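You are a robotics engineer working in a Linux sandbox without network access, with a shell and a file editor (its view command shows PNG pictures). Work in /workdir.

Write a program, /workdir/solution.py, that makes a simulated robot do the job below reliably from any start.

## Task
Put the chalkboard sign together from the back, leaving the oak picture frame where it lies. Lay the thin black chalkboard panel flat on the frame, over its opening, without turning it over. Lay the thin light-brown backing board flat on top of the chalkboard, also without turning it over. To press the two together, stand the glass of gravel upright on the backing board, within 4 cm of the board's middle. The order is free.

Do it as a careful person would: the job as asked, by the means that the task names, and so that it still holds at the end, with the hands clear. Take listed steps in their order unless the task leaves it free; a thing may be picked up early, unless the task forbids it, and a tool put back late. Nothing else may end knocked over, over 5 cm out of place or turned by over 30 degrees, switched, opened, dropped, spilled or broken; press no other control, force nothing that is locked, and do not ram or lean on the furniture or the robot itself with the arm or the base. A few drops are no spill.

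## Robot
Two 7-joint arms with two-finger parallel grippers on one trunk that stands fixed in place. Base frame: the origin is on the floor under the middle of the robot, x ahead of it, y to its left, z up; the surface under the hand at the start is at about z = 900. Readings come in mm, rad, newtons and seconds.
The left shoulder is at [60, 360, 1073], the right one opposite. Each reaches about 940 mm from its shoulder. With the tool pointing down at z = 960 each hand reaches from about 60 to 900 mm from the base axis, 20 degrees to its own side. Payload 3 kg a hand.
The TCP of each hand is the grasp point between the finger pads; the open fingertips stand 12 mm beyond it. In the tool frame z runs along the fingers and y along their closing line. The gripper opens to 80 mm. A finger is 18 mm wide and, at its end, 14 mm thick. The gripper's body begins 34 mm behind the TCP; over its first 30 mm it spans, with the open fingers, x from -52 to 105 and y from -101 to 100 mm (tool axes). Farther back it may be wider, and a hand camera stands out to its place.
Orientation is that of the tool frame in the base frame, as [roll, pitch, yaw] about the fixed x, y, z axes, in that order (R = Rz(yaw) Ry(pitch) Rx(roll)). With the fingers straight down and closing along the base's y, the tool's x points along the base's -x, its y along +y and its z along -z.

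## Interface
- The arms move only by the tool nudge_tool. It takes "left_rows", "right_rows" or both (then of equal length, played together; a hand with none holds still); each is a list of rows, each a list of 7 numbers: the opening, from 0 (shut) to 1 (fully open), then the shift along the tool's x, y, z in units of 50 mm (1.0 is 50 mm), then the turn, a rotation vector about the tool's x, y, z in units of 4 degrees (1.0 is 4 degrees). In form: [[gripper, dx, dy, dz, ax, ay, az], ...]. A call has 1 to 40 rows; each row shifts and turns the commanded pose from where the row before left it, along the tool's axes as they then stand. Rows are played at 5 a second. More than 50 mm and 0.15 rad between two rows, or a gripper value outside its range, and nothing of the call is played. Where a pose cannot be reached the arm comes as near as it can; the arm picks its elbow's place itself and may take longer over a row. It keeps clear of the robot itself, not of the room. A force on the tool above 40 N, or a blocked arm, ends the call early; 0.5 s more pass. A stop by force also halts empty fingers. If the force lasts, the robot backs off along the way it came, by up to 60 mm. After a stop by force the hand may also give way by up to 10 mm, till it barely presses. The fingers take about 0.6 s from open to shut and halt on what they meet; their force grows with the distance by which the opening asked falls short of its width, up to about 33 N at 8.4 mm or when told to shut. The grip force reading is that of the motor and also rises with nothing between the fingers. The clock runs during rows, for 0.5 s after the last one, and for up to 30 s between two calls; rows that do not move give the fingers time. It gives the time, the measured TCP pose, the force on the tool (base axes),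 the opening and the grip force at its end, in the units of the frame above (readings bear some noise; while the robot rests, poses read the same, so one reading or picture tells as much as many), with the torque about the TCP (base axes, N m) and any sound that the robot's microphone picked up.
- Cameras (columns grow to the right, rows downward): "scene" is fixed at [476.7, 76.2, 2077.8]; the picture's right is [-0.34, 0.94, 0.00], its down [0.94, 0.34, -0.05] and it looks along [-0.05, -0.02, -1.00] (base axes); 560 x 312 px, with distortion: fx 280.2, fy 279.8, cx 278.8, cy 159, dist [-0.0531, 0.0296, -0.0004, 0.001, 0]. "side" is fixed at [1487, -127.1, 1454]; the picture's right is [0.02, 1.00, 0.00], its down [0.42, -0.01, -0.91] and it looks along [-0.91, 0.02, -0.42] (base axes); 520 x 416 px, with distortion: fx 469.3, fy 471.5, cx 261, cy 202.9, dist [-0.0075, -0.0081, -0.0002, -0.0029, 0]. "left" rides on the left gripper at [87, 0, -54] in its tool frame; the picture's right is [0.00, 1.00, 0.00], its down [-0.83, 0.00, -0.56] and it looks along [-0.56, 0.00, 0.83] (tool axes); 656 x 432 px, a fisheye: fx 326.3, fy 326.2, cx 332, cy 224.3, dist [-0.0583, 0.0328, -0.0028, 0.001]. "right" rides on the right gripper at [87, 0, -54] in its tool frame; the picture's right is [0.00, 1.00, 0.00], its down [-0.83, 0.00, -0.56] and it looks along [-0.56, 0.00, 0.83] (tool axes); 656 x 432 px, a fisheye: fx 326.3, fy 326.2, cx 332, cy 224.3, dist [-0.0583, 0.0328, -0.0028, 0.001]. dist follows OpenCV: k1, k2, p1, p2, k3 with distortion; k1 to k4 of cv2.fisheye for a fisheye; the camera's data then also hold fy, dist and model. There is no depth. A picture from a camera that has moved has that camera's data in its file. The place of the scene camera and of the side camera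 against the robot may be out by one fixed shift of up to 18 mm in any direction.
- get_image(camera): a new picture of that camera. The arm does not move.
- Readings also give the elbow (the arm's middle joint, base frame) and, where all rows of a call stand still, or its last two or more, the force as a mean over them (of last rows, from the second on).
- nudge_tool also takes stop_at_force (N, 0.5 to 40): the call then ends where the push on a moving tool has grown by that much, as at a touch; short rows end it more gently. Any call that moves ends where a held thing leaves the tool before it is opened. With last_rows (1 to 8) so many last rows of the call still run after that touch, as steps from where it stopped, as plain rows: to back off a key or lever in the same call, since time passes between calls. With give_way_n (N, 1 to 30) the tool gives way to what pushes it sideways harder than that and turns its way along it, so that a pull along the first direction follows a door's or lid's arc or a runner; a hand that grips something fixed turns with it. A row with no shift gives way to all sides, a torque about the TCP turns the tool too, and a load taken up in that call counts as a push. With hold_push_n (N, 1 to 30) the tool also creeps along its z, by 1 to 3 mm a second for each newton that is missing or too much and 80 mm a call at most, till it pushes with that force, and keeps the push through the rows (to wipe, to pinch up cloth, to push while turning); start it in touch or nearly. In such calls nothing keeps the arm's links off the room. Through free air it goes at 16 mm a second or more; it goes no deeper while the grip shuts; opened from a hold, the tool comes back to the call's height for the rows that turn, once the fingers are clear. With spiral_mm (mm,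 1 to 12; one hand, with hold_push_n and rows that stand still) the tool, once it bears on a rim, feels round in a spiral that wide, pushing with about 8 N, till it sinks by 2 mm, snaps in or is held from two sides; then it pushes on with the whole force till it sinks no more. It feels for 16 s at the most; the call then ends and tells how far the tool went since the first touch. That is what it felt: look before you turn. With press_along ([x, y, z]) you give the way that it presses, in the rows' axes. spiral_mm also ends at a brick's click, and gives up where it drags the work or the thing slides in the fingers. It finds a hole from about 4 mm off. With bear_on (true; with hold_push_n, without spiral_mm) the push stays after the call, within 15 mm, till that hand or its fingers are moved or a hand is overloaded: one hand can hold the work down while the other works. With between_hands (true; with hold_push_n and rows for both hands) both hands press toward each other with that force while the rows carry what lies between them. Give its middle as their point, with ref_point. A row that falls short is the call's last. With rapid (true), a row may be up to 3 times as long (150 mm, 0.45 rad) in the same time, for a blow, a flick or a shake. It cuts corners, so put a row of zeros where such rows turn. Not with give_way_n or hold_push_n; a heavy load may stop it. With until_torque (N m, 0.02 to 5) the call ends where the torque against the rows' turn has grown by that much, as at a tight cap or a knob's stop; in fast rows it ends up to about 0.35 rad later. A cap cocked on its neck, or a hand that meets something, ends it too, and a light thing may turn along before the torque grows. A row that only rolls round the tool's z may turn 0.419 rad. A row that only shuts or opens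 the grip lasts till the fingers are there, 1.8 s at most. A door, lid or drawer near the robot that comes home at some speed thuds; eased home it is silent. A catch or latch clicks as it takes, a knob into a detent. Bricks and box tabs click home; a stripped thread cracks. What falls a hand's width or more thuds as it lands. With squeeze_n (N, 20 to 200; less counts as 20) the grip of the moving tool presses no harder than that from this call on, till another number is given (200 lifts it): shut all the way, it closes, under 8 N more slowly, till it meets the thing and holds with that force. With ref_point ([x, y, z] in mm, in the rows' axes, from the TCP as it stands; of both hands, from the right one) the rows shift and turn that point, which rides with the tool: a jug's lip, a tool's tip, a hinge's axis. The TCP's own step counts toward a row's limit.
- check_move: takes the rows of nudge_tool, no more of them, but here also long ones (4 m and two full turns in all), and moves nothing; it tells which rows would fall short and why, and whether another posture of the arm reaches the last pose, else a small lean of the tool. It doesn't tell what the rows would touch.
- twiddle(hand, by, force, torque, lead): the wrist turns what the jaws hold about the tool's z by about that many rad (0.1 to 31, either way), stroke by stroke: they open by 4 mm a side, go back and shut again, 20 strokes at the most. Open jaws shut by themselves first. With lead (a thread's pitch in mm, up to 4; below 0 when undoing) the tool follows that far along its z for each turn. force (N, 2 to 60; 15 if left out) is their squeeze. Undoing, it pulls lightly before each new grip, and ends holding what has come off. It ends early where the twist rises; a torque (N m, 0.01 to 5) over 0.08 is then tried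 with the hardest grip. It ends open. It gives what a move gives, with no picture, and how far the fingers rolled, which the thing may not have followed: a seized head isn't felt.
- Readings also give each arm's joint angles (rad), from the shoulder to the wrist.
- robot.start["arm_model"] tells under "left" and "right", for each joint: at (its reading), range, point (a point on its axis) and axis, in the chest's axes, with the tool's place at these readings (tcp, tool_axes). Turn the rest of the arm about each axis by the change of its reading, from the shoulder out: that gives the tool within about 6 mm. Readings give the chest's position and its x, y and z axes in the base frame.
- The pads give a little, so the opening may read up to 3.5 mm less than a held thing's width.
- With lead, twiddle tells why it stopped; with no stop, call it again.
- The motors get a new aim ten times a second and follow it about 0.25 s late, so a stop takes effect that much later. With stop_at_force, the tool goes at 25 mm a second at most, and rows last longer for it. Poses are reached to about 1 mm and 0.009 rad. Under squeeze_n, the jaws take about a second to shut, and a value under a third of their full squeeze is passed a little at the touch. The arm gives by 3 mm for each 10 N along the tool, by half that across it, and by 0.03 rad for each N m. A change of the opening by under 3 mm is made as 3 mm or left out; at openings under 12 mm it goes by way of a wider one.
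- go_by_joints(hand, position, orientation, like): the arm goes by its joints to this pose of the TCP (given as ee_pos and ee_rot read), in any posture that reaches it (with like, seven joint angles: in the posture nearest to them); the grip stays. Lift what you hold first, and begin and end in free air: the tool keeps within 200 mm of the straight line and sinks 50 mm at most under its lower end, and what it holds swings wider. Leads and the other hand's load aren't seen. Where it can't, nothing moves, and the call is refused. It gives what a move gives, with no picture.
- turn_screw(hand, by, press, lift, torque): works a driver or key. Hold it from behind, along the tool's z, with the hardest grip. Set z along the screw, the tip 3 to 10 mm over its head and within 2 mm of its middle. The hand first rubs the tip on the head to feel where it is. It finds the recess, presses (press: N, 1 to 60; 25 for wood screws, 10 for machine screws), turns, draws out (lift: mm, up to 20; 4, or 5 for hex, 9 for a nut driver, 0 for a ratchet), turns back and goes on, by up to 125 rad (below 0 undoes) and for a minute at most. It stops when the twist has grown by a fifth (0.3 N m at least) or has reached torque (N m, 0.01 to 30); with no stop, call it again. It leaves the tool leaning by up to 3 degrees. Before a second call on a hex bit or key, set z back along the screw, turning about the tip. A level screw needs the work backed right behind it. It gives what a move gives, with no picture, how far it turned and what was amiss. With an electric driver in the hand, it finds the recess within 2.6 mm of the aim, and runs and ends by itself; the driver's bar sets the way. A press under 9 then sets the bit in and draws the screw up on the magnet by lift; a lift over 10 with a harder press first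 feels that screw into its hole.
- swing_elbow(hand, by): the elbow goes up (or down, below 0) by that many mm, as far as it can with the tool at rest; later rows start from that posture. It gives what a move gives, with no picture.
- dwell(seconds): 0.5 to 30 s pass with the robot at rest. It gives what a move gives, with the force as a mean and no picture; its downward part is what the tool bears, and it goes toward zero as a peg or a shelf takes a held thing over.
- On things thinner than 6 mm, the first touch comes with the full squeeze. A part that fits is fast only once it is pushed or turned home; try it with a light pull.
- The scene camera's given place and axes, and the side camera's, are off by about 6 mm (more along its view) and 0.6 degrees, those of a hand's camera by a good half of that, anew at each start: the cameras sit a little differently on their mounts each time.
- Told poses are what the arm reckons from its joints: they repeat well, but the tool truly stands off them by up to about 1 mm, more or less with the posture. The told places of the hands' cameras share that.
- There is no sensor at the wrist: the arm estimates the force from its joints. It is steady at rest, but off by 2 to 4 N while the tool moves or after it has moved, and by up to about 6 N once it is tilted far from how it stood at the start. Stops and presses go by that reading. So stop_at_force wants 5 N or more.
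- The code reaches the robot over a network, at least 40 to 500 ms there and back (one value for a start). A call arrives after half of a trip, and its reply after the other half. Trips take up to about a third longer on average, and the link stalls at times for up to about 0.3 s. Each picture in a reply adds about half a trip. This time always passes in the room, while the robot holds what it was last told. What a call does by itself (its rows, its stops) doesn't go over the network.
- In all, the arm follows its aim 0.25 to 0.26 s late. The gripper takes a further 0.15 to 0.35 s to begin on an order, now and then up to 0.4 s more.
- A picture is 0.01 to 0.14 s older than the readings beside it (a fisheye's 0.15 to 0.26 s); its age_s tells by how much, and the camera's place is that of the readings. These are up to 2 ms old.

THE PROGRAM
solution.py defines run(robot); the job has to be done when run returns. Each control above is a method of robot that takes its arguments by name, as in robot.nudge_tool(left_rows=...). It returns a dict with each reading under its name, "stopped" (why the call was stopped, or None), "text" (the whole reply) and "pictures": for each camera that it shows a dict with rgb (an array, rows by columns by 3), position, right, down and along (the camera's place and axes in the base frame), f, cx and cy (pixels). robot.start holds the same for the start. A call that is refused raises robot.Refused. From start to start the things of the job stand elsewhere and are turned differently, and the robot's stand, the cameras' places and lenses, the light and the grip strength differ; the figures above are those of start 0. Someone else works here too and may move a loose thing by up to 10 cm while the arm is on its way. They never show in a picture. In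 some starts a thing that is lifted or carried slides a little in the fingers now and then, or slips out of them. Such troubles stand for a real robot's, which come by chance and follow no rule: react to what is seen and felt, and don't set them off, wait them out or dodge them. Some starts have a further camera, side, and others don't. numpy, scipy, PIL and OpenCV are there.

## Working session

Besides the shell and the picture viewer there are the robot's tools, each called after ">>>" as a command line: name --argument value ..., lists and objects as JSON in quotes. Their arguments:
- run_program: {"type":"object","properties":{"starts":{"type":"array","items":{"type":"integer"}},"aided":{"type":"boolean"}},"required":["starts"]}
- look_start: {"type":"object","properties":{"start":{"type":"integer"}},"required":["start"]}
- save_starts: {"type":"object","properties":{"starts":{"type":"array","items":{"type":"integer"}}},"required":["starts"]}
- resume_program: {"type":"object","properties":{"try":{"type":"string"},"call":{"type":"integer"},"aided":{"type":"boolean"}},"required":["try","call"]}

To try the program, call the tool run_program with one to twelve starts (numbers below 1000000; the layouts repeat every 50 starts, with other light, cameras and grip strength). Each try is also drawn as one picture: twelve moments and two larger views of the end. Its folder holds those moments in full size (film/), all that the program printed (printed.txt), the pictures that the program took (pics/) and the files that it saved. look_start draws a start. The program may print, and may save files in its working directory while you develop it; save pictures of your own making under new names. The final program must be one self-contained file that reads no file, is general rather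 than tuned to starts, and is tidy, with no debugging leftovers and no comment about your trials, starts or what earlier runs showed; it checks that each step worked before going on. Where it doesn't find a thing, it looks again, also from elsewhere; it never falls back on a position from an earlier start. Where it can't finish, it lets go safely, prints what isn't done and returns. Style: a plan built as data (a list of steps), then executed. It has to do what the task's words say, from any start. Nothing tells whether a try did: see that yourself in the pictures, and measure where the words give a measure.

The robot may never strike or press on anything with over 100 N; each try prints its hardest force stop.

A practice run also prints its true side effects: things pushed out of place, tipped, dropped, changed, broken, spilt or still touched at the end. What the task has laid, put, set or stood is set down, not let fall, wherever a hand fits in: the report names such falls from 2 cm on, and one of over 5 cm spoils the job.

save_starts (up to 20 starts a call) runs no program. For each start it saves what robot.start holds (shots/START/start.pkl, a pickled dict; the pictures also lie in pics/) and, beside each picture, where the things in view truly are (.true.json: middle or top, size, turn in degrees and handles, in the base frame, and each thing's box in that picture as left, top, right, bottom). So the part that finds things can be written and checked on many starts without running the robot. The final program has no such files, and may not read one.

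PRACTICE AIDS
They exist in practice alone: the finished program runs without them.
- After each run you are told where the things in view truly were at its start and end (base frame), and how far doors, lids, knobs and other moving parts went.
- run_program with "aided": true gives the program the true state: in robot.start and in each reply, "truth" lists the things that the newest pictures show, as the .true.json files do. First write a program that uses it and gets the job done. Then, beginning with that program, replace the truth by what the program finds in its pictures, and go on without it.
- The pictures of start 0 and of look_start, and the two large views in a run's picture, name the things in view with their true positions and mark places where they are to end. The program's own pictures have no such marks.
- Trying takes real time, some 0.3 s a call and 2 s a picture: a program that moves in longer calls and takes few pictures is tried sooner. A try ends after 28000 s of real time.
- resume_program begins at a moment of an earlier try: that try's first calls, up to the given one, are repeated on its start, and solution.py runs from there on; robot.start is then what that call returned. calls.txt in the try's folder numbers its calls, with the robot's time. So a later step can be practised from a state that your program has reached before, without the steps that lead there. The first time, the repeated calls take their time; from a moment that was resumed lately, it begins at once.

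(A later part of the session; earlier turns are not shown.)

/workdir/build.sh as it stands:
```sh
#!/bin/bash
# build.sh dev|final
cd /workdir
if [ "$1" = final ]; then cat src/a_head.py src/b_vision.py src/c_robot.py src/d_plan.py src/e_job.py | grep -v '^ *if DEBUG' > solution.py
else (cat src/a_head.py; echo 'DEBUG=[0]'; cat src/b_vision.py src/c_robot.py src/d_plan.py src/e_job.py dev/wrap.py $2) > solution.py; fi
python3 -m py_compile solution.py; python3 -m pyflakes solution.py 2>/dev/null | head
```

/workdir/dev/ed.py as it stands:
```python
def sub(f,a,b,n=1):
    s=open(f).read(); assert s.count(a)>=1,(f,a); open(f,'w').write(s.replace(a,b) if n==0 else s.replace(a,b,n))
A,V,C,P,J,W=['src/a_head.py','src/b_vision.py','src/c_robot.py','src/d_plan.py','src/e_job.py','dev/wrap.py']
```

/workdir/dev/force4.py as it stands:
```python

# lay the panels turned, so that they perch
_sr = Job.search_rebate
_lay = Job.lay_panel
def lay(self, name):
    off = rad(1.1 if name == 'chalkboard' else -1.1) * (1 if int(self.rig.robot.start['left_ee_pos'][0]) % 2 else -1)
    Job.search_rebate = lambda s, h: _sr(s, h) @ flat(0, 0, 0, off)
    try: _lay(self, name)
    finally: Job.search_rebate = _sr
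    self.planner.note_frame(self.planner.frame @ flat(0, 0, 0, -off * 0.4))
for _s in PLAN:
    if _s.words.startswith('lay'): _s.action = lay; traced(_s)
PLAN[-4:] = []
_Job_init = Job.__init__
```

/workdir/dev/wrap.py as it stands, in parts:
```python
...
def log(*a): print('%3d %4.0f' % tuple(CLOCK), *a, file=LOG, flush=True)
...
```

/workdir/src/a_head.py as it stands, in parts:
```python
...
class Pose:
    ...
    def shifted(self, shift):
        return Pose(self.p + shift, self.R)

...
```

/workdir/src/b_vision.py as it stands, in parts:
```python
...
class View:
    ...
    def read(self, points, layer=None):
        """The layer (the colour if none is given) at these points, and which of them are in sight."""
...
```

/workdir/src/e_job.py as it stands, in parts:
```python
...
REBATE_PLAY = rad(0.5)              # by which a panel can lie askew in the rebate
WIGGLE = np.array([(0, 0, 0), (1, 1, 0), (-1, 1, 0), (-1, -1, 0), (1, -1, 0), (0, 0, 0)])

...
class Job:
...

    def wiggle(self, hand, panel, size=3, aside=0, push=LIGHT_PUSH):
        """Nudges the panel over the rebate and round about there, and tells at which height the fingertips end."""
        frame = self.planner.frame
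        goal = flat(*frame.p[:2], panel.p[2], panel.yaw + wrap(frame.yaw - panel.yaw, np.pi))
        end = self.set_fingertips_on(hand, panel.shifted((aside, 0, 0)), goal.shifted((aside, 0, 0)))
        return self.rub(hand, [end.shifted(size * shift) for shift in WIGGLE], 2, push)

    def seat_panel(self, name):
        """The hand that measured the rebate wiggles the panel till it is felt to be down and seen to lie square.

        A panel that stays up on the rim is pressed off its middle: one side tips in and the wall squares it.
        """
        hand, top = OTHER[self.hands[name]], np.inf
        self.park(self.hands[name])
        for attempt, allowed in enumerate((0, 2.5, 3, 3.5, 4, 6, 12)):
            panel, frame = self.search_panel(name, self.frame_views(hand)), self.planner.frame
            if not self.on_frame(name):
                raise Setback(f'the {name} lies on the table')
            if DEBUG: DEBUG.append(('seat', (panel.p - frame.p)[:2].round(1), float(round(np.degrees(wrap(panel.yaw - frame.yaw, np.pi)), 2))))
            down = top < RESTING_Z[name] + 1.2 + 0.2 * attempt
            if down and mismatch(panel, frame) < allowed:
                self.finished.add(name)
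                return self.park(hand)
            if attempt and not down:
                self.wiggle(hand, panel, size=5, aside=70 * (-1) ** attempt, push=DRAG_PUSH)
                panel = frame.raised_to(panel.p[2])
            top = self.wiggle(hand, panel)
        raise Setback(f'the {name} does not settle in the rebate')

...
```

>>> run_program --starts '[33,431,432,434,435,436,437,438,439,409,412,417]' --aided true

```text
start 33: the program ran to its end; ended at 339 s after 194 calls; force stops 0; side effects: none; picture: runs/038_start33/film.png
truly, at the start (base frame, mm): chalkboard panel middle [370.0, 410.0, 901.0], turned 0.0 degrees; oak picture frame middle [430.0, 0.0, 921.0], turned 0.0 degrees; backing board middle [370.0, -400.0, 901.0], turned 180.0 degrees; glass of gravel middle [671.0, -150.0, 950.0], turned 57.0 degrees; cotton rag middle [567.0, -472.0, 907.0], its own corners [[523.0, -385.0, 907.0], [532.0, -588.0, 909.0], [644.0, -560.0, 901.0], [593.0, -358.0, 901.0]], 44% lying open; cordless glue gun middle [693.0, 292.0, 1025.0], turned -14.0 degrees; glue gun trigger middle [671.0, 298.0, 1038.0], slid to -0.0 (shut 0.0, open 14.0); battery pack middle [646.0, 304.0, 923.0], turned -14.0 degrees; lettering sheet middle [755.0, -462.0, 900.0], its own corners [[619.0, -350.0, 900.0], [612.0, -565.0, 900.0], [891.0, -575.0, 900.0], [898.0, -359.0, 900.0]], 100% lying open; chalk marker middle [589.0, -670.0, 908.0], turned 2.0 degrees; masking tape middle [500.0, -695.0, 912.0], turned -70.0 degrees
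truly, at the end (base frame, mm): chalkboard panel middle [431.0, 0.0, 938.0], turned 0.0 degrees; oak picture frame middle [430.0, 0.0, 921.0], turned 0.0 degrees; backing board middle [431.0, 1.0, 940.0], turned 180.0 degrees; glass of gravel middle [431.0, 3.0, 991.0], turned 57.0 degrees; cordless glue gun middle [693.0, 292.0, 1025.0], turned -14.0 degrees; glue gun trigger middle [671.0, 298.0, 1038.0], slid to -0.0 (shut 0.0, open 14.0); battery pack middle [646.0, 304.0, 923.0], turned -14.0 degrees
truly, parts that move: glue gun trigger slides from 0 (shut) to 14 (open) mm: -0 at the start, -0 to -0 on the way, -0 at the end; glue gun switch slides from 0 (shut) to 11 (open) mm: 11 at the start, 11 to 11 on the way, 11 at the end; staple gun lever turns from 0 (shut) to 25 (open) degrees: -0 at the start, -0 to -0 on the way, -0 at the end
The sign is put together and the glass stands on it.

start 431: the program ran to its end; ended at 332 s after 185 calls; force stops 0; side effects: none; picture: runs/038_start431/film.png
truly, at the start (base frame, mm): chalkboard panel middle [470.0, 392.0, 901.0], turned 177.0 degrees; oak picture frame middle [530.0, -50.0, 921.0], turned 0.0 degrees; backing board middle [470.0, -450.0, 901.0], turned -180.0 degrees; glass of gravel middle [768.0, -226.0, 950.0], turned -69.0 degrees; cotton rag middle [667.0, -522.0, 907.0], its own corners [[623.0, -435.0, 907.0], [632.0, -638.0, 909.0], [744.0, -610.0, 901.0], [693.0, -408.0, 901.0]], 44% lying open
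truly, at the end (base frame, mm): chalkboard panel middle [531.0, -50.0, 938.0], turned 180.0 degrees; oak picture frame middle [530.0, -50.0, 921.0], turned 0.0 degrees; backing board middle [530.0, -50.0, 940.0], turned 180.0 degrees; glass of gravel middle [534.0, -48.0, 991.0], turned -69.0 degrees; cordless glue gun middle [793.0, 243.0, 1025.0], turned -14.0 degrees; glue gun trigger middle [771.0, 248.0, 1038.0], slid to -0.0 (shut 0.0, open 14.0)
truly, parts that move: glue gun trigger slides from 0 (shut) to 14 (open) mm: -0 at the start, -0 to -0 on the way, -0 at the end; glue gun switch slides from 0 (shut) to 11 (open) mm: 11 at the start, 11 to 11 on the way, 11 at the end; staple gun lever turns from 0 (shut) to 25 (open) degrees: -0 at the start, -0 to -0 on the way, -0 at the end
The sign is put together and the glass stands on it.

start 432: the program ran to its end; ended at 367 s after 196 calls; force stops 0; side effects: none; picture: runs/038_start432/film.png
truly, at the start (base frame, mm): chalkboard panel middle [493.0, 473.0, 901.0], turned 1.0 degrees; oak picture frame middle [530.0, 0.0, 921.0], turned 0.0 degrees; backing board middle [470.0, -400.0, 901.0], turned -180.0 degrees; glass of gravel middle [794.0, 150.0, 950.0], turned -69.0 degrees; glue gun switch middle [754.0, 329.0, 1088.0], slid to 11.0 (shut 0.0, open 11.0); cordless glue gun middle [793.0, 293.0, 1025.0], turned -14.0 degrees; glue gun trigger middle [771.0, 298.0, 1038.0], slid to -0.0 (shut 0.0, open 14.0); cotton rag middle [667.0, -472.0, 907.0], its own corners [[623.0, -385.0, 907.0], [632.0, -588.0, 909.0], [744.0, -560.0, 901.0], [693.0, -358.0, 901.0]], 44% lying open; battery pack middle [746.0, 304.0, 923.0], turned -14.0 degrees; lettering sheet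 middle [855.0, -462.0, 900.0], its own corners [[719.0, -349.0, 900.0], [712.0, -565.0, 900.0], [991.0, -574.0, 900.0], [998.0, -359.0, 900.0]], 100% lying open
truly, at the end (base frame, mm): chalkboard panel middle [532.0, 1.0, 938.0], turned 0.0 degrees; oak picture frame middle [530.0, 0.0, 921.0], turned 0.0 degrees; backing board middle [530.0, 1.0, 940.0], turned -180.0 degrees; glass of gravel middle [533.0, 1.0, 991.0], turned -69.0 degrees; glue gun switch middle [754.0, 329.0, 1088.0], slid to 11.0 (shut 0.0, open 11.0); cordless glue gun middle [793.0, 293.0, 1025.0], turned -14.0 degrees; glue gun trigger middle [771.0, 298.0, 1038.0], slid to -0.0 (shut 0.0, open 14.0)
truly, parts that move: glue gun switch slides from 0 (shut) to 11 (open) mm: 11 at the start, 11 to 11 on the way, 11 at the end; glue gun trigger slides from 0 (shut) to 14 (open) mm: -0 at the start, -0 to -0 on the way, -0 at the end
The sign is put together and the glass stands on it.

start 434: the program ran to its end; ended at 435 s after 204 calls; force stops 0; side effects: none; picture: runs/038_start434/film.png
truly, at the start (base frame, mm): chalkboard panel middle [420.0, 460.0, 901.0], turned 0.0 degrees; oak picture frame middle [480.0, 50.0, 921.0], turned 0.0 degrees; backing board middle [420.0, -350.0, 901.0], turned 180.0 degrees; glass of gravel middle [779.0, 187.0, 950.0], turned 75.0 degrees; cordless glue gun middle [743.0, 342.0, 1025.0], turned -14.0 degrees; glue gun trigger middle [721.0, 348.0, 1038.0], slid to -0.0 (shut 0.0, open 14.0); battery pack middle [696.0, 354.0, 923.0], turned -14.0 degrees; cotton rag middle [617.0, -422.0, 907.0], its own corners [[573.0, -335.0, 907.0], [582.0, -538.0, 909.0], [694.0, -510.0, 901.0], [643.0, -308.0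, 901.0]], 44% lying open
truly, at the end (base frame, mm): chalkboard panel middle [481.0, 51.0, 938.0], turned 0.0 degrees; oak picture frame middle [480.0, 50.0, 921.0], turned 0.0 degrees; backing board middle [480.0, 51.0, 940.0], turned 180.0 degrees; glass of gravel middle [482.0, 51.0, 991.0], turned 75.0 degrees; cordless glue gun middle [743.0, 342.0, 1025.0], turned -14.0 degrees; glue gun trigger middle [721.0, 348.0, 1038.0], slid to -0.0 (shut 0.0, open 14.0)
truly, parts that move: glue gun trigger slides from 0 (shut) to 14 (open) mm: -0 at the start, -0 to -0 on the way, -0 at the end; glue gun switch slides from 0 (shut) to 11 (open) mm: 11 at the start, 11 to 11 on the way, 11 at the end
Could not slide the chalkboard to the table's edge: the chalkboard is not seen where it was
The sign is put together and the glass stands on it.

start 435: the program ran to its end; ended at 405 s after 211 calls; force stops 0; side effects: none; picture: runs/038_start435/film.png
truly, at the start (base frame, mm): chalkboard panel middle [428.0, 301.0, 901.0], turned -172.0 degrees; oak picture frame middle [480.0, -100.0, 921.0], turned 0.0 degrees; backing board middle [420.0, -500.0, 901.0], turned -180.0 degrees; glass of gravel middle [895.0, -40.0, 950.0], turned -156.0 degrees; cordless glue gun middle [743.0, 193.0, 1025.0], turned -14.0 degrees; glue gun trigger middle [721.0, 198.0, 1038.0], slid to -0.0 (shut 0.0, open 14.0); cotton rag middle [617.0, -572.0, 907.0], its own corners [[573.0, -485.0, 907.0], [582.0, -688.0, 909.0], [694.0, -660.0, 901.0], [643.0, -458.0, 901.0]], 44% lying open; battery pack middle [696.0, 204.0, 923.0], turned -14.0 degrees; masking tape middle [550.0, -795.0, 912.0], turned -70.0 degrees; chalk marker middle [639.0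, -770.0, 908.0], turned 2.0 degrees; lettering sheet middle [805.0, -562.0, 900.0], its own corners [[669.0, -449.0, 900.0], [662.0, -665.0, 900.0], [941.0, -674.0, 900.0], [948.0, -459.0, 900.0]], 100% lying open; pencil middle [665.0, -785.0, 904.0], turned 86.0 degrees
truly, at the end (base frame, mm): chalkboard panel middle [480.0, -100.0, 938.0], turned -180.0 degrees; oak picture frame middle [480.0, -100.0, 921.0], turned 0.0 degrees; backing board middle [479.0, -100.0, 940.0], turned -180.0 degrees; glass of gravel middle [482.0, -99.0, 991.0], turned -156.0 degrees; cordless glue gun middle [743.0, 193.0, 1025.0], turned -14.0 degrees; glue gun trigger middle [721.0, 198.0, 1038.0], slid to -0.0 (shut 0.0, open 14.0)
truly, parts that move: glue gun trigger slides from 0 (shut) to 14 (open) mm: -0 at the start, -0 to -0 on the way, -0 at the end; glue gun switch slides from 0 (shut) to 11 (open) mm: 11 at the start, 11 to 11 on the way, 11 at the end; staple gun lever turns from 0 (shut) to 25 (open) degrees: -0 at the start, -0 to -0 on the way, -0 at the end
The sign is put together and the glass stands on it.

start 436: the program ran to its end; ended at 450 s after 235 calls; force stops 0; side effects: none; picture: runs/038_start436/film.png
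truly, at the start (base frame, mm): chalkboard panel middle [420.0, 360.0, 901.0], turned 0.0 degrees; oak picture frame middle [480.0, -50.0, 921.0], turned 0.0 degrees; backing board middle [420.0, -450.0, 901.0], turned -180.0 degrees; glass of gravel middle [780.0, -208.0, 950.0], turned -168.0 degrees; cotton rag middle [617.0, -522.0, 907.0], its own corners [[573.0, -435.0, 907.0], [582.0, -638.0, 909.0], [694.0, -610.0, 901.0], [643.0, -408.0, 901.0]], 44% lying open; masking tape middle [550.0, -745.0, 912.0], turned -70.0 degrees; chalk marker middle [639.0, -720.0, 908.0], turned 2.0 degrees; berry sprig middle [392.0, -801.0, 912.0], turned -20.0 degrees
truly, at the end (base frame, mm): chalkboard panel middle [481.0, -50.0, 938.0], turned 0.0 degrees; oak picture frame middle [480.0, -50.0, 921.0], turned 0.0 degrees; backing board middle [480.0, -49.0, 940.0], turned -180.0 degrees; glass of gravel middle [482.0, -49.0, 991.0], turned -168.0 degrees; glue gun switch middle [704.0, 279.0, 1088.0], slid to 11.0 (shut 0.0, open 11.0); cordless glue gun middle [743.0, 243.0, 1025.0], turned -14.0 degrees; glue gun trigger middle [721.0, 248.0, 1038.0], slid to -0.0 (shut 0.0, open 14.0); battery pack middle [696.0, 254.0, 923.0], turned -14.0 degrees
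truly, parts that move: glue gun switch slides from 0 (shut) to 11 (open) mm: 11 at the start, 11 to 11 on the way, 11 at the end; glue gun trigger slides from 0 (shut) to 14 (open) mm: -0 at the start, -0 to -0 on the way, -0 at the end; staple gun lever turns from 0 (shut) to 25 (open) degrees: -0 at the start, -0 to -0 on the way, -0 at the end
Could not pick up the chalkboard: the chalkboard does not sit in the fingers as it was gripped
The sign is put together and the glass stands on it.

start 437: the program ran to its end; ended at 365 s after 189 calls; force stops 0; side effects: none; picture: runs/038_start437/film.png
truly, at the start (base frame, mm): chalkboard panel middle [375.0, 460.0, 901.0], turned -177.0 degrees; oak picture frame middle [476.0, -25.0, 921.0], turned -92.0 degrees; backing board middle [370.0, -400.0, 901.0], turned -180.0 degrees; glass of gravel middle [635.0, -264.0, 950.0], turned 11.0 degrees; cotton rag middle [567.0, -472.0, 907.0], its own corners [[523.0, -385.0, 907.0], [532.0, -588.0, 909.0], [644.0, -560.0, 901.0], [593.0, -358.0, 901.0]], 44% lying open; lettering sheet middle [755.0, -462.0, 900.0], its own corners [[619.0, -349.0, 900.0], [612.0, -565.0, 900.0], [891.0, -574.0, 900.0], [898.0, -359.0, 900.0]], 100% lying open; chalk marker middle [589.0, -670.0, 908.0], turned 2.0 degrees; masking tape middle [500.0, -695.0, 912.0], turned -70.0 degrees; pencil middle [615.0, -685.0, 904.0], turned 86.0 degrees; marker cap middle [593.0, -723.0, 909.0], turned 2.0 degrees; silk dahlia middle [694.0, -690.0, 921.0], turned -70.0 degrees; staple gun lever middle [882.0, -346.0, 911.0], turned to -0.0 degrees (shut 0.0, open 25.0); berry sprig middle [342.0, -751.0, 912.0], turned -20.0 degrees; cordless glue gun middle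 [693.0, 293.0, 1025.0], turned -14.0 degrees; glue gun trigger middle [671.0, 298.0, 1038.0], slid to -0.0 (shut 0.0, open 14.0)
truly, at the end (base frame, mm): chalkboard panel middle [476.0, -26.0, 938.0], turned 88.0 degrees; oak picture frame middle [476.0, -25.0, 921.0], turned -92.0 degrees; backing board middle [477.0, -25.0, 940.0], turned -92.0 degrees; glass of gravel middle [477.0, -26.0, 991.0], turned 10.0 degrees; cordless glue gun middle [693.0, 293.0, 1025.0], turned -14.0 degrees; glue gun trigger middle [671.0, 298.0, 1038.0], slid to -0.0 (shut 0.0, open 14.0); battery pack middle [646.0, 304.0, 923.0], turned -14.0 degrees
truly, parts that move: staple gun lever turns from 0 (shut) to 25 (open) degrees: -0 at the start, -0 to -0 on the way, -0 at the end; glue gun trigger slides from 0 (shut) to 14 (open) mm: -0 at the start, -0 to -0 on the way, -0 at the end; glue gun switch slides from 0 (shut) to 11 (open) mm: 11 at the start, 11 to 11 on the way, 11 at the end
The sign is put together and the glass stands on it.

start 438: the program ran to its end; ended at 397 s after 186 calls; force stops 0; side effects: none; picture: runs/038_start438/film.png
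truly, at the start (base frame, mm): chalkboard panel middle [420.0, 410.0, 901.0], turned 0.0 degrees; oak picture frame middle [438.0, -3.0, 921.0], turned -176.0 degrees; backing board middle [420.0, -400.0, 901.0], turned -180.0 degrees; glass of gravel middle [802.0, -232.0, 950.0], turned -136.0 degrees; cordless glue gun middle [743.0, 293.0, 1025.0], turned -14.0 degrees; glue gun trigger middle [721.0, 298.0, 1038.0], slid to -0.0 (shut 0.0, open 14.0); cotton rag middle [617.0, -472.0, 907.0], its own corners [[573.0, -385.0, 907.0], [582.0, -588.0, 909.0], [694.0, -560.0, 901.0], [643.0, -358.0, 901.0]], 44% lying open; battery pack middle [696.0, 304.0, 923.0], turned -14.0 degrees; lettering sheet middle [805.0, -462.0, 900.0], its own corners [[669.0, -349.0, 900.0], [662.0, -565.0, 900.0], [941.0, -574.0, 900.0], [948.0, -359.0, 900.0]], 100% lying open; chalk marker middle [639.0, -670.0, 908.0], turned 2.0 degrees; masking tape middle [550.0, -695.0, 912.0], turned -70.0 degrees; pencil middle [665.0, -685.0, 904.0], turned 86.0 degrees
truly, at the end (base frame, mm): chalkboard panel middle [438.0, -2.0, 938.0], turned 4.0 degrees; oak picture frame middle [438.0, -3.0, 921.0], turned -176.0 degrees; backing board middle [438.0, -3.0, 940.0], turned -176.0 degrees; glass of gravel middle [441.0, -3.0, 991.0], turned -137.0 degrees; cordless glue gun middle [743.0, 293.0, 1025.0], turned -14.0 degrees; glue gun trigger middle [721.0, 298.0, 1038.0], slid to -0.0 (shut 0.0, open 14.0); battery pack middle [696.0, 304.0, 923.0], turned -14.0 degrees
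truly, parts that move: glue gun trigger slides from 0 (shut) to 14 (open) mm: -0 at the start, -0 to -0 on the way, -0 at the end; glue gun switch slides from 0 (shut) to 11 (open) mm: 11 at the start, 11 to 11 on the way, 11 at the end; staple gun lever turns from 0 (shut) to 25 (open) degrees: -0 at the start, -0 to -0 on the way, -0 at the end
The sign is put together and the glass stands on it.

start 439: the program ran to its end; ended at 358 s after 184 calls; force stops 0; side effects: none; picture: runs/038_start439/film.png
truly, at the start (base frame, mm): chalkboard panel middle [370.0, 460.0, 901.0], turned 0.0 degrees; oak picture frame middle [430.0, 50.0, 921.0], turned 0.0 degrees; backing board middle [370.0, -350.0, 901.0], turned -180.0 degrees; glass of gravel middle [836.0, -125.0, 950.0], turned -3.0 degrees; cotton rag middle [567.0, -422.0, 907.0], its own corners [[523.0, -335.0, 907.0], [532.0, -538.0, 909.0], [644.0, -510.0, 901.0], [593.0, -308.0, 901.0]], 44% lying open; cordless glue gun middle [693.0, 343.0, 1025.0], turned -14.0 degrees; glue gun trigger middle [671.0, 348.0, 1038.0], slid to -0.0 (shut 0.0, open 14.0); battery pack middle [646.0, 354.0, 923.0], turned -14.0 degrees; lettering sheet middle [755.0, -412.0, 900.0], its own corners [[619.0, -299.0, 900.0], [612.0, -515.0, 900.0], [891.0, -524.0, 900.0], [898.0, -309.0, 900.0]], 100% lying open; chalk marker middle [589.0, -620.0, 908.0], turned 2.0 degrees; masking tape middle [500.0, -645.0, 912.0], turned -70.0 degrees; pencil middle [615.0, -635.0, 904.0], turned 86.0 degrees; staple gun lever middle [882.0, -296.0, 911.0], turned to -0.0 degrees (shut 0.0, open 25.0)
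truly, at the end (base frame, mm): chalkboard panel middle [431.0, 51.0, 938.0], turned 0.0 degrees; oak picture frame middle [430.0, 50.0, 921.0], turned 0.0 degrees; backing board middle [430.0, 51.0, 940.0], turned -180.0 degrees; glass of gravel middle [433.0, 51.0, 991.0], turned -4.0 degrees; cordless glue gun middle [693.0, 343.0, 1025.0], turned -14.0 degrees; glue gun trigger middle [671.0, 348.0, 1038.0], slid to -0.0 (shut 0.0, open 14.0); battery pack middle [646.0, 354.0, 923.0], turned -14.0 degrees; cotton rag middle [567.0, -422.0, 907.0], its own corners [[523.0, -335.0, 907.0], [532.0, -538.0, 909.0], [644.0, -510.0, 901.0], [593.0, -308.0, 901.0]], 44% lying open
truly, parts that move: glue gun trigger slides from 0 (shut) to 14 (open) mm: -0 at the start, -0 to -0 on the way, -0 at the end; staple gun lever turns from 0 (shut) to 25 (open) degrees: -0 at the start, -0 to -0 on the way, -0 at the end; glue gun switch slides from 0 (shut) to 11 (open) mm: 11 at the start, 11 to 11 on the way, 11 at the end
The sign is put together and the glass stands on it.

start 409: the program ran to its end; ended at 400 s after 207 calls; force stops 0; side effects: none; picture: runs/038_start409/film.png
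truly, at the start (base frame, mm): chalkboard panel middle [470.0, 410.0, 901.0], turned 0.0 degrees; oak picture frame middle [530.0, 0.0, 921.0], turned 0.0 degrees; backing board middle [470.0, -400.0, 901.0], turned 180.0 degrees; glass of gravel middle [865.0, -12.0, 950.0], turned 128.0 degrees; cordless glue gun middle [793.0, 292.0, 1025.0], turned -14.0 degrees; glue gun trigger middle [771.0, 298.0, 1038.0], slid to -0.0 (shut 0.0, open 14.0); cotton rag middle [667.0, -472.0, 907.0], its own corners [[623.0, -385.0, 907.0], [632.0, -588.0, 909.0], [744.0, -560.0, 901.0], [693.0, -358.0, 901.0]], 44% lying open; battery pack middle [746.0, 304.0, 923.0], turned -14.0 degrees; lettering sheet middle [855.0, -462.0, 900.0], its own corners [[719.0, -350.0, 900.0], [712.0, -565.0, 900.0], [991.0, -575.0, 900.0], [998.0, -359.0, 900.0]], 100% lying open; chalk marker middle [689.0, -670.0, 908.0], turned 2.0 degrees; masking tape middle [600.0, -695.0, 912.0], turned -70.0 degrees
truly, at the end (base frame, mm): chalkboard panel middle [530.0, 0.0, 938.0], turned 0.0 degrees; oak picture frame middle [530.0, 0.0, 921.0], turned 0.0 degrees; backing board middle [529.0, 1.0, 940.0], turned 180.0 degrees; glass of gravel middle [532.0, 3.0, 991.0], turned 128.0 degrees; cordless glue gun middle [793.0, 292.0, 1025.0], turned -14.0 degrees; glue gun trigger middle [771.0, 298.0, 1038.0], slid to -0.0 (shut 0.0, open 14.0)
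truly, parts that move: glue gun trigger slides from 0 (shut) to 14 (open) mm: -0 at the start, -0 to -0 on the way, -0 at the end; glue gun switch slides from 0 (shut) to 11 (open) mm: 11 at the start, 11 to 11 on the way, 11 at the end; staple gun lever turns from 0 (shut) to 25 (open) degrees: -0 at the start, -0 to -0 on the way, -0 at the end
The sign is put together and the glass stands on it.

start 412: the program ran to its end; ended at 386 s after 186 calls; force stops 0; side effects: none; picture: runs/038_start412/film.png
truly, at the start (base frame, mm): chalkboard panel middle [420.0, 410.0, 901.0], turned 0.0 degrees; oak picture frame middle [480.0, 0.0, 921.0], turned 0.0 degrees; backing board middle [420.0, -400.0, 901.0], turned -180.0 degrees; glass of gravel middle [727.0, -105.0, 950.0], turned -167.0 degrees; glue gun switch middle [704.0, 329.0, 1088.0], slid to 11.0 (shut 0.0, open 11.0); cordless glue gun middle [743.0, 293.0, 1025.0], turned -14.0 degrees; glue gun trigger middle [721.0, 298.0, 1038.0], slid to -0.0 (shut 0.0, open 14.0); cotton rag middle [617.0, -472.0, 907.0], its own corners [[573.0, -385.0, 907.0], [582.0, -588.0, 909.0], [694.0, -560.0, 901.0], [643.0, -358.0, 901.0]], 44% lying open; battery pack middle [696.0, 304.0, 923.0], turned -14.0 degrees; lettering sheet middle [805.0, -462.0, 900.0], its own corners [[669.0, -349.0, 900.0], [662.0, -565.0, 900.0], [941.0, -574.0, 900.0], [948.0, -359.0, 900.0]], 100% lying open; chalk marker middle [639.0, -670.0, 908.0], turned 2.0 degrees; masking tape middle [550.0, -695.0, 912.0], turned -70.0 degrees; pencil middle [665.0, -685.0, 904.0], turned 86.0 degrees; marker cap middle [643.0, -723.0, 909.0], turned 2.0 degrees; silk dahlia middle [744.0, -690.0, 921.0],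 turned -70.0 degrees; berry sprig middle [392.0, -751.0, 912.0], turned -20.0 degrees
truly, at the end (base frame, mm): chalkboard panel middle [480.0, 0.0, 938.0], turned 0.0 degrees; oak picture frame middle [480.0, 0.0, 921.0], turned 0.0 degrees; backing board middle [479.0, 0.0, 940.0], turned -180.0 degrees; glass of gravel middle [482.0, 1.0, 991.0], turned -166.0 degrees; glue gun switch middle [704.0, 329.0, 1088.0], slid to 11.0 (shut 0.0, open 11.0); cordless glue gun middle [743.0, 293.0, 1025.0], turned -14.0 degrees; glue gun trigger middle [721.0, 298.0, 1038.0], slid to -0.0 (shut 0.0, open 14.0); battery pack middle [696.0, 304.0, 923.0], turned -14.0 degrees
truly, parts that move: glue gun switch slides from 0 (shut) to 11 (open) mm: 11 at the start, 11 to 11 on the way, 11 at the end; glue gun trigger slides from 0 (shut) to 14 (open) mm: -0 at the start, -0 to -0 on the way, -0 at the end; staple gun lever turns from 0 (shut) to 25 (open) degrees: -0 at the start, -0 to -0 on the way, -0 at the end
The sign is put together and the glass stands on it.

start 417: the program ran to its end; ended at 527 s after 240 calls; force stops 0; side effects: none; picture: runs/038_start417/film.png
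truly, at the start (base frame, mm): chalkboard panel middle [486.0, 423.0, 901.0], turned 2.0 degrees; oak picture frame middle [530.0, -50.0, 921.0], turned 0.0 degrees; backing board middle [470.0, -450.0, 901.0], turned -180.0 degrees; glass of gravel middle [872.0, -177.0, 950.0], turned 118.0 degrees; cordless glue gun middle [793.0, 243.0, 1025.0], turned -14.0 degrees; glue gun trigger middle [771.0, 248.0, 1038.0], slid to -0.0 (shut 0.0, open 14.0); battery pack middle [746.0, 254.0, 923.0], turned -14.0 degrees; cotton rag middle [667.0, -522.0, 907.0], its own corners [[623.0, -435.0, 907.0], [632.0, -638.0, 909.0], [744.0, -610.0, 901.0], [693.0, -408.0, 901.0]], 44% lying open
truly, at the end (base frame, mm): chalkboard panel middle [530.0, -49.0, 938.0], turned 0.0 degrees; oak picture frame middle [530.0, -50.0, 921.0], turned 0.0 degrees; backing board middle [530.0, -50.0, 940.0], turned -180.0 degrees; glass of gravel middle [533.0, -49.0, 991.0], turned 121.0 degrees; cordless glue gun middle [793.0, 243.0, 1025.0], turned -14.0 degrees; glue gun trigger middle [771.0, 248.0, 1038.0], slid to -0.0 (shut 0.0, open 14.0)
truly, parts that move: glue gun trigger slides from 0 (shut) to 14 (open) mm: -0 at the start, -0 to -0 on the way, -0 at the end; glue gun switch slides from 0 (shut) to 11 (open) mm: 11 at the start, 11 to 11 on the way, 11 at the end; staple gun lever turns from 0 (shut) to 25 (open) degrees: -0 at the start, -0 to -0 on the way, -0 at the end
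Could not bring the glass to the frame: the glass has slid in the fingers
The sign is put together and the glass stands on it.
```

```bash
cd /workdir; for f in runs/038*/log.txt; do echo $f $(awk '/seat the/{p=1} p{print} /seated|SETBACK/{p=0}' $f | grep -oE 'tips [0-9.]+|\| z 9[0-9]+' | sed 's/tips //;s/| z /z/' | tr '\n' ' '); grep -E "SETBACK|BY JOINTS|stopped" $f | cut -c1-150; done
```

```text
runs/038_start33/log.txt z938 939.4 z938 z938 z940 941.4 z940 z940
runs/038_start409/log.txt z938 938.7 z938 z938 z940 941.2 z940 z940
runs/038_start412/log.txt z938 939.4 z938 z938 z942 941.7 z940 z940
runs/038_start417/log.txt z941 942.1 z941 939.5 939.7 z938 z938 z940 941.3 z940 z940
204  460 SETBACK the glass has slid in the fingers {}
runs/038_start431/log.txt z941 939.5 z938 z938 z942 941.4 z940 z940
runs/038_start432/log.txt z941 942.6 z941 939.6 939.7 z938 z938 z940 941.5 z940 z940
runs/038_start434/log.txt z938 939.3 z938 z938 z940 941.6 z940 z940
 34   60 SETBACK the chalkboard is not seen where it was {'glue': 120, 'reach': 48}
runs/038_start435/log.txt z938 939.5 z938 z938 z942 941.2 z940 z940
runs/038_start436/log.txt z941 942.2 z941 939.7 939.7 z938 z938 z942 941.6 z940 941.5 z940 z940
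 68  118 SETBACK the chalkboard does not sit in the fingers as it was gripped {'glue': 60, 'reach': 24, 'load': 2}
 76  136  BY JOINTS left [ 0.9  1.  -2.1  1.   1.   2.7 -0.6]
runs/038_start437/log.txt z938 939.3 z938 z938 z943 940.8 z940 z940
runs/038_start438/log.txt z938 939.8 z938 z938 z942 941.4 z940 z940
runs/038_start439/log.txt z941 939.6 z938 z938 z942 942.1 z940 z940
```

```bash
cd /workdir; for n in 417 432 436 431 439; do echo $n; awk '/seat the chalk/{p=1} p{print} /seated|SETBACK/{p=0}' runs/038_start$n/log.txt | cut -c1-110 | head -7; done
```

```text
417
 79  173 seat the chalkboard in the rebate
 83  181  panel [528.5 -45.5] 0.1 err [-0.5  2.5] 0.1 | z 941.0 tilt 1
 85  189  touch 18.7 w 79.8 ('seat', array([-0.3,  2.5]), -0.09)
 86  194  rubbed at 956.8 65 tips 942.1
 90  200  panel [529.3 -45.6] -0.0 err [-0.7  2.4] -0.0 | z 941.0 tilt 1
 92  208  touch 18.3 w 79.8 ('seat', array([0.6, 2.3]), -0.25)
 93  215  rubbed at 954.2 65 tips 939.5
432
 79  142 seat the chalkboard in the rebate
 83  148  panel [528.8   3.5] 0.2 err [-0.2  0.5] 0.2 | z 941.0 tilt 1
 85  155  touch 18.6 w 79.6 ('seat', array([-0.4,  3.5]), 0.04)
 86  160  rubbed at 957.3 65 tips 942.6
 90  165  panel [530.5   2.9] 0.0 err [-0.5  0.9] 0.0 | z 941.0 tilt 1
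 92  172  touch 18.5 w 79.6 ('seat', array([1.2, 2.8]), -0.13)
 93  179  rubbed at 954.3 65 tips 939.6
436
112  208 seat the chalkboard in the rebate
116  214  panel [481.4 -48.1] 0.2 err [ 0.4 -0.1] 0.2 | z 941.0 tilt 1
118  221  touch 18.4 w 79.6 ('seat', array([0.6, 2.9]), 0.15)
119  226  rubbed at 956.9 65 tips 942.2
123  231  panel [481.4 -48.5] 0.2 err [ 1.4 -0.5] 0.2 | z 941.0 tilt 1
125  238  touch 18.5 w 79.6 ('seat', array([0.6, 2.6]), 0.15)
126  245  rubbed at 954.4 65 tips 939.7
431
 79  138 seat the chalkboard in the rebate
 83  144  panel [527.4 -50.5] -0.2 err [-1.6 -0.5] -0.2 | z 941.0 tilt 1
 85  151  touch 17.7 w 80.0 ('seat', array([-1.7, -0.4]), -0.21)
 86  156  rubbed at 954.2 65 tips 939.5
 90  161  panel [530.2 -49.9] -0.2 err [-0.8  0.1] -0.2 | z 938.0 tilt 0
 91  164  seated ('seat', array([1.2, 0.2]), -0.18) err [-2.  -0.1] 0.0 | z 938.0 tilt 0
439
 79  150 seat the chalkboard in the rebate
 83  157  panel [429.5  52.7] 0.4 err [-0.5  0.7] 0.4 | z 941.0 tilt 1
 85  164  touch 18.0 w 79.9 ('seat', array([0.5, 2.8]), 0.33)
 86  170  rubbed at 954.3 65 tips 939.6
 90  174  panel [430.5  50.6] 0.2 err [-0.5 -0.4] 0.2 | z 938.0 tilt 0
 91  178  seated ('seat', array([1.5, 0.7]), 0.11) err [-2.1 -1.1] 0.1 | z 938.0 tilt 0
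```

```bash
cd /workdir; python3 - <<'E'
exec(open('dev/ed.py').read())
sub(J,"WIGGLE = np.array([(0, 0, 0), (1, 1, 0), (-1, 1, 0), (-1, -1, 0), (1, -1, 0), (0, 0, 0)])",
"WIGGLE = ((0, 0), (1, 1), (-1, 1), (-1, -1), (1, -1), (0, -2), (0, 2), (0, 0), (-2, 0), (2, 0), (0, 0))")
sub(J,"size=3, aside=0","size=1.5, aside=0")
sub(J,"size=5, aside","size=2.5, aside")
sub(J,"[end.shifted(size * shift) for shift in WIGGLE]","[end.shifted((size * x, size * y, 0)) for x, y in WIGGLE]")
E
sed -e 's/1\.1/1.2/g' -e 's/0\.4))/0.3))/' dev/force4.py > dev/force6.py
./build.sh dev dev/force6.py; awk 'length>120 && !/if DEBUG/' src/*.py
cat > dev/seat.sh <<'E'
for f in runs/$1*/log.txt; do echo ${f:5:12} $(awk '/seat the/{p=1} p{print} /seated|SETBACK/{p=0}' $f | grep -oE 'tips [0-9.]+|\| z 9[0-9]+|seat the .' | sed 's/tips //;s/| z /z/;s/seat the/|/' | tr '\n' ' '); grep -E "SETBACK|BY JOINTS|stopped" $f | cut -c1-150; done; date
E
```

```text
(no output)
```

>>> run_program --starts '[85,80,33,417,432,436]' --aided true

```text
start 85: the program ran to its end; ended at 348 s after 161 calls; force stops 0; side effects: none; picture: runs/039_start85/film.png
truly, at the start (base frame, mm): chalkboard panel middle [428.0, 301.0, 901.0], turned -172.0 degrees; oak picture frame middle [480.0, -100.0, 921.0], turned 0.0 degrees; backing board middle [420.0, -500.0, 901.0], turned -180.0 degrees; glass of gravel middle [895.0, -40.0, 950.0], turned -156.0 degrees; glue gun switch middle [704.0, 229.0, 1088.0], slid to 11.0 (shut 0.0, open 11.0); cordless glue gun middle [743.0, 193.0, 1025.0], turned -14.0 degrees; glue gun trigger middle [721.0, 198.0, 1038.0], slid to -0.0 (shut 0.0, open 14.0); cotton rag middle [617.0, -572.0, 907.0], its own corners [[573.0, -485.0, 907.0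], [582.0, -688.0, 909.0], [694.0, -660.0, 901.0], [643.0, -458.0, 901.0]], 44% lying open; battery pack middle [696.0, 204.0, 923.0], turned -14.0 degrees; lettering sheet middle [805.0, -562.0, 900.0], its own corners [[669.0, -449.0, 900.0], [662.0, -665.0, 900.0], [941.0, -674.0, 900.0], [948.0, -459.0, 900.0]], 100% lying open
truly, at the end (base frame, mm): chalkboard panel middle [480.0, -100.0, 938.0], turned -180.0 degrees; oak picture frame middle [480.0, -100.0, 921.0], turned 0.0 degrees; backing board middle [481.0, -100.0, 940.0], turned 180.0 degrees; glass of gravel middle [895.0, -40.0, 950.0], turned -156.0 degrees; glue gun switch middle [704.0, 229.0, 1088.0], slid to 11.0 (shut 0.0, open 11.0); cordless glue gun middle [743.0, 193.0, 1025.0], turned -14.0 degrees; glue gun trigger middle [721.0, 198.0, 1038.0], slid to -0.0 (shut 0.0, open 14.0)
truly, parts that move: glue gun switch slides from 0 (shut) to 11 (open) mm: 11 at the start, 11 to 11 on the way, 11 at the end; glue gun trigger slides from 0 (shut) to 14 (open) mm: -0 at the start, -0 to -0 on the way, -0 at the end
The sign is put together and the glass stands on it.

start 80: the program ran to its end; ended at 593 s after 233 calls; force stops 0; side effects: none; picture: runs/039_start80/film.png
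truly, at the start (base frame, mm): chalkboard panel middle [437.0, 329.0, 901.0], turned -93.0 degrees; oak picture frame middle [596.0, -46.0, 921.0], turned 179.0 degrees; backing board middle [420.0, -450.0, 901.0], turned -180.0 degrees; glass of gravel middle [945.0, -146.0, 950.0], turned 3.0 degrees; cordless glue gun middle [743.0, 243.0, 1025.0], turned -14.0 degrees; glue gun trigger middle [721.0, 248.0, 1038.0], slid to -0.0 (shut 0.0, open 14.0); cotton rag middle [617.0, -522.0, 907.0], its own corners [[573.0, -435.0, 907.0], [582.0, -638.0, 909.0], [694.0, -610.0, 901.0], [643.0, -408.0, 901.0]], 44% lying open; battery pack middle [696.0, 254.0, 923.0], turned -14.0 degrees; lettering sheet middle [805.0, -512.0, 900.0], its own corners [[669.0, -399.0, 900.0], [662.0, -615.0, 900.0], [941.0, -624.0, 900.0], [948.0, -409.0, 900.0]], 100% lying open
truly, at the end (base frame, mm): chalkboard panel middle [597.0, -45.0, 938.0], turned 179.0 degrees; oak picture frame middle [596.0, -46.0, 921.0], turned 179.0 degrees; backing board middle [597.0, -45.0, 940.0], turned 179.0 degrees; glass of gravel middle [945.0, -146.0, 950.0], turned 3.0 degrees; cordless glue gun middle [743.0, 243.0, 1025.0], turned -14.0 degrees; glue gun trigger middle [721.0, 248.0, 1038.0], slid to -0.0 (shut 0.0, open 14.0); battery pack middle [696.0, 254.0, 923.0], turned -14.0 degrees
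truly, parts that move: glue gun trigger slides from 0 (shut) to 14 (open) mm: -0 at the start, -0 to -0 on the way, -0 at the end; glue gun switch slides from 0 (shut) to 11 (open) mm: 11 at the start, 11 to 11 on the way, 11 at the end; staple gun lever turns from 0 (shut) to 25 (open) degrees: -0 at the start, -0 to -0 on the way, -0 at the end
Could not slide the chalkboard to the table's edge: the chalkboard is not seen where it was
The sign is put together and the glass stands on it.

start 33: the program ran to its end; ended at 421 s after 212 calls; force stops 0; side effects: none; picture: runs/039_start33/film.png
truly, at the start (base frame, mm): chalkboard panel middle [370.0, 410.0, 901.0], turned 0.0 degrees; oak picture frame middle [430.0, 0.0, 921.0], turned 0.0 degrees; backing board middle [370.0, -400.0, 901.0], turned 180.0 degrees; glass of gravel middle [671.0, -150.0, 950.0], turned 57.0 degrees; cotton rag middle [567.0, -472.0, 907.0], its own corners [[523.0, -385.0, 907.0], [532.0, -588.0, 909.0], [644.0, -560.0, 901.0], [593.0, -358.0, 901.0]], 44% lying open; cordless glue gun middle [693.0, 292.0, 1025.0], turned -14.0 degrees; glue gun trigger middle [671.0, 298.0, 1038.0], slid to -0.0 (shut 0.0, open 14.0); battery pack middle [646.0, 304.0, 923.0], turned -14.0 degrees; lettering sheet middle [755.0, -462.0, 900.0], its own corners [[619.0, -350.0, 900.0], [612.0, -565.0, 900.0], [891.0, -575.0, 900.0], [898.0, -359.0, 900.0]], 100% lying open; chalk marker middle [589.0, -670.0, 908.0], turned 2.0 degrees; masking tape middle [500.0, -695.0, 912.0], turned -70.0 degrees
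truly, at the end (base frame, mm): chalkboard panel middle [431.0, 0.0, 938.0], turned 0.0 degrees; oak picture frame middle [430.0, 0.0, 921.0], turned 0.0 degrees; backing board middle [431.0, 0.0, 940.0], turned -180.0 degrees; glass of gravel middle [671.0, -150.0, 950.0], turned 57.0 degrees; cordless glue gun middle [693.0, 292.0, 1025.0], turned -14.0 degrees; glue gun trigger middle [671.0, 298.0, 1038.0], slid to -0.0 (shut 0.0, open 14.0); battery pack middle [646.0, 304.0, 923.0], turned -14.0 degrees
truly, parts that move: glue gun trigger slides from 0 (shut) to 14 (open) mm: -0 at the start, -0 to -0 on the way, -0 at the end; glue gun switch slides from 0 (shut) to 11 (open) mm: 11 at the start, 11 to 11 on the way, 11 at the end
The sign is put together and the glass stands on it.

start 417: the program ran to its end; ended at 411 s after 174 calls; force stops 0; side effects: none; picture: runs/039_start417/film.png
truly, at the start (base frame, mm): chalkboard panel middle [486.0, 423.0, 901.0], turned 2.0 degrees; oak picture frame middle [530.0, -50.0, 921.0], turned 0.0 degrees; backing board middle [470.0, -450.0, 901.0], turned -180.0 degrees; glass of gravel middle [872.0, -177.0, 950.0], turned 118.0 degrees; cordless glue gun middle [793.0, 243.0, 1025.0], turned -14.0 degrees; glue gun trigger middle [771.0, 248.0, 1038.0], slid to -0.0 (shut 0.0, open 14.0); battery pack middle [746.0, 254.0, 923.0], turned -14.0 degrees; cotton rag middle [667.0, -522.0, 907.0], its own corners [[623.0, -435.0, 907.0], [632.0, -638.0, 909.0], [744.0, -610.0, 901.0], [693.0, -408.0, 901.0]], 44% lying open
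truly, at the end (base frame, mm): chalkboard panel middle [530.0, -49.0, 938.0], turned 0.0 degrees; oak picture frame middle [530.0, -50.0, 921.0], turned 0.0 degrees; backing board middle [530.0, -49.0, 940.0], turned 180.0 degrees; glass of gravel middle [872.0, -177.0, 950.0], turned 118.0 degrees; cordless glue gun middle [793.0, 243.0, 1025.0], turned -14.0 degrees; glue gun trigger middle [771.0, 248.0, 1038.0], slid to -0.0 (shut 0.0, open 14.0)
truly, parts that move: glue gun trigger slides from 0 (shut) to 14 (open) mm: -0 at the start, -0 to -0 on the way, -0 at the end; glue gun switch slides from 0 (shut) to 11 (open) mm: 11 at the start, 11 to 11 on the way, 11 at the end
The sign is put together and the glass stands on it.

start 432: the program ran to its end; ended at 302 s after 163 calls; force stops 0; side effects: none; picture: runs/039_start432/film.png
truly, at the start (base frame, mm): chalkboard panel middle [493.0, 473.0, 901.0], turned 1.0 degrees; oak picture frame middle [530.0, 0.0, 921.0], turned 0.0 degrees; backing board middle [470.0, -400.0, 901.0], turned -180.0 degrees; glass of gravel middle [794.0, 150.0, 950.0], turned -69.0 degrees; glue gun switch middle [754.0, 329.0, 1088.0], slid to 11.0 (shut 0.0, open 11.0); cordless glue gun middle [793.0, 293.0, 1025.0], turned -14.0 degrees; glue gun trigger middle [771.0, 298.0, 1038.0], slid to -0.0 (shut 0.0, open 14.0); cotton rag middle [667.0, -472.0, 907.0], its own corners [[623.0, -385.0, 907.0], [632.0, -588.0, 909.0], [744.0, -560.0, 901.0], [693.0, -358.0, 901.0]], 44% lying open; battery pack middle [746.0, 304.0, 923.0], turned -14.0 degrees; lettering sheet middle [855.0, -462.0, 900.0], its own corners [[719.0, -349.0, 900.0], [712.0, -565.0, 900.0], [991.0, -574.0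, 900.0], [998.0, -359.0, 900.0]], 100% lying open
truly, at the end (base frame, mm): chalkboard panel middle [530.0, 0.0, 938.0], turned 0.0 degrees; oak picture frame middle [530.0, 0.0, 921.0], turned 0.0 degrees; backing board middle [531.0, 0.0, 940.0], turned 180.0 degrees; glass of gravel middle [794.0, 150.0, 950.0], turned -69.0 degrees; glue gun switch middle [754.0, 329.0, 1088.0], slid to 11.0 (shut 0.0, open 11.0); cordless glue gun middle [793.0, 293.0, 1025.0], turned -14.0 degrees; glue gun trigger middle [771.0, 298.0, 1038.0], slid to -0.0 (shut 0.0, open 14.0)
truly, parts that move: glue gun switch slides from 0 (shut) to 11 (open) mm: 11 at the start, 11 to 11 on the way, 11 at the end; glue gun trigger slides from 0 (shut) to 14 (open) mm: -0 at the start, -0 to -0 on the way, -0 at the end
The sign is put together and the glass stands on it.

start 436: the program ran to its end; ended at 425 s after 223 calls; force stops 0; side effects: none; picture: runs/039_start436/film.png
truly, at the start (base frame, mm): chalkboard panel middle [420.0, 360.0, 901.0], turned 0.0 degrees; oak picture frame middle [480.0, -50.0, 921.0], turned 0.0 degrees; backing board middle [420.0, -450.0, 901.0], turned -180.0 degrees; glass of gravel middle [780.0, -208.0, 950.0], turned -168.0 degrees; cotton rag middle [617.0, -522.0, 907.0], its own corners [[573.0, -435.0, 907.0], [582.0, -638.0, 909.0], [694.0, -610.0, 901.0], [643.0, -408.0, 901.0]], 44% lying open; masking tape middle [550.0, -745.0, 912.0], turned -70.0 degrees; chalk marker middle [639.0, -720.0, 908.0], turned 2.0 degrees; berry sprig middle [392.0, -801.0, 912.0], turned -20.0 degrees
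truly, at the end (base frame, mm): chalkboard panel middle [480.0, -50.0, 938.0], turned 0.0 degrees; oak picture frame middle [480.0, -50.0, 921.0], turned 0.0 degrees; backing board middle [481.0, -50.0, 940.0], turned -180.0 degrees; glass of gravel middle [780.0, -208.0, 950.0], turned -168.0 degrees; glue gun switch middle [704.0, 279.0, 1088.0], slid to 11.0 (shut 0.0, open 11.0); cordless glue gun middle [743.0, 243.0, 1025.0], turned -14.0 degrees; glue gun trigger middle [721.0, 248.0, 1038.0], slid to -0.0 (shut 0.0, open 14.0); battery pack middle [696.0, 254.0, 923.0], turned -14.0 degrees
truly, parts that move: glue gun switch slides from 0 (shut) to 11 (open) mm: 11 at the start, 11 to 11 on the way, 11 at the end; glue gun trigger slides from 0 (shut) to 14 (open) mm: -0 at the start, -0 to -0 on the way, -0 at the end
Could not slide the chalkboard to the table's edge: the chalkboard is not seen where it was
Could not pick up the chalkboard: the chalkboard does not sit in the fingers as it was gripped
The sign is put together and the glass stands on it.
```

```bash
cd /workdir; bash dev/seat.sh 039
```

```text
039_start33/ | c z941 939.4 z938 939.3 z938 939.5 z938 939.4 z938 939.4 z938 z938 | b z943 941.4 z940 941.7 z940 941.4 z940 941.6 z940 941.5 z940 z940
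039_start417 | c z938 939.7 z938 z938 | b z943 943.7 z943 941.2 941.4 z940 941.2 z940 z940
039_start432 | c z941 939.6 z938 z938 | b z940 941.8 z940 z940
039_start436 | c z941 939.7 z938 z938 | b z942 941.5 z940 941.2 z940 941.6 z940 z940
 34   52 SETBACK the chalkboard is not seen where it was {}
 89  158 SETBACK the chalkboard does not sit in the fingers as it was gripped {}
 97  175  BY JOINTS left [ 0.9  1.  -2.1  1.   1.   2.7 -0.6]
039_start80/ | c z941 942.2 z941 940.8 942.3 z941 939.8 939.6 z938 939.7 z938 939.8 z938 z938 | b z942 944.0 z943 941.6 941.7 z940 941.5 z940 941.7 z940 z940
 34   72 SETBACK the chalkboard is not seen where it was {'glue': 180, 'reach': 72}
039_start85/ | c z941 939.5 z938 z938 | b z943 941.3 z940 941.2 z940 z940
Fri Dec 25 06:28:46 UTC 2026
```

```bash
cd /workdir; for r in 039_start80 039_start436 038_start434 037_start130 035_start87; do echo $r; grep -B4 -A3 "SETBACK the chalkboard is not seen" runs/$r/log.txt | grep -E "panel|SETB" | cut -c1-130; done
```

```text
039_start80
 29   52  panel [436.7 328.6] 86.5 err [-0.3 -0.4] -0.5 | z 901.0 tilt 0
 34   72 SETBACK the chalkboard is not seen where it was {'glue': 180, 'reach': 72}
 41   84  panel [456.5 390.9] 86.0 err [-0.5 -0.1] -0.0 | z 901.0 tilt 0
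039_start436
 29   42  panel [419.6 361.8] -0.1 err [-0.4  1.8] -0.1 | z 901.0 tilt 0
 34   52 SETBACK the chalkboard is not seen where it was {}
 41   64  panel [490.9 377.7] -0.6 err [-0.1  1.7] 0.4 | z 901.0 tilt 0
038_start434
 29   47  panel [419.4 460.9] -0.1 err [-0.6  0.9] -0.1 | z 901.0 tilt 0
 34   60 SETBACK the chalkboard is not seen where it was {'glue': 120, 'reach': 48}
 41   74  panel [480.1 430.8] -1.6 err [-0.9  0.8] 0.4 | z 901.0 tilt 0
037_start130
 29   38  panel [437.4 329.3] 86.5 err [0.4 0.3] -0.5 | z 901.0 tilt 0
 34   56 SETBACK the chalkboard is not seen where it was {'glue': 180, 'reach': 72}
 41   66  panel [455.8 305.5] 86.2 err [-0.2  0.5] 0.2 | z 901.0 tilt 0
035_start87
 29   40  panel [373.7 460.9] 3.1 err [-1.3  0.9] 0.1 | z 901.0 tilt 0
 34   54 SETBACK the chalkboard is not seen where it was {'glue': 120, 'reach': 48}
 41   65  panel [415.9 390.9] 1.6 err [-1.1  0.9] -0.4 | z 901.0 tilt 0
```

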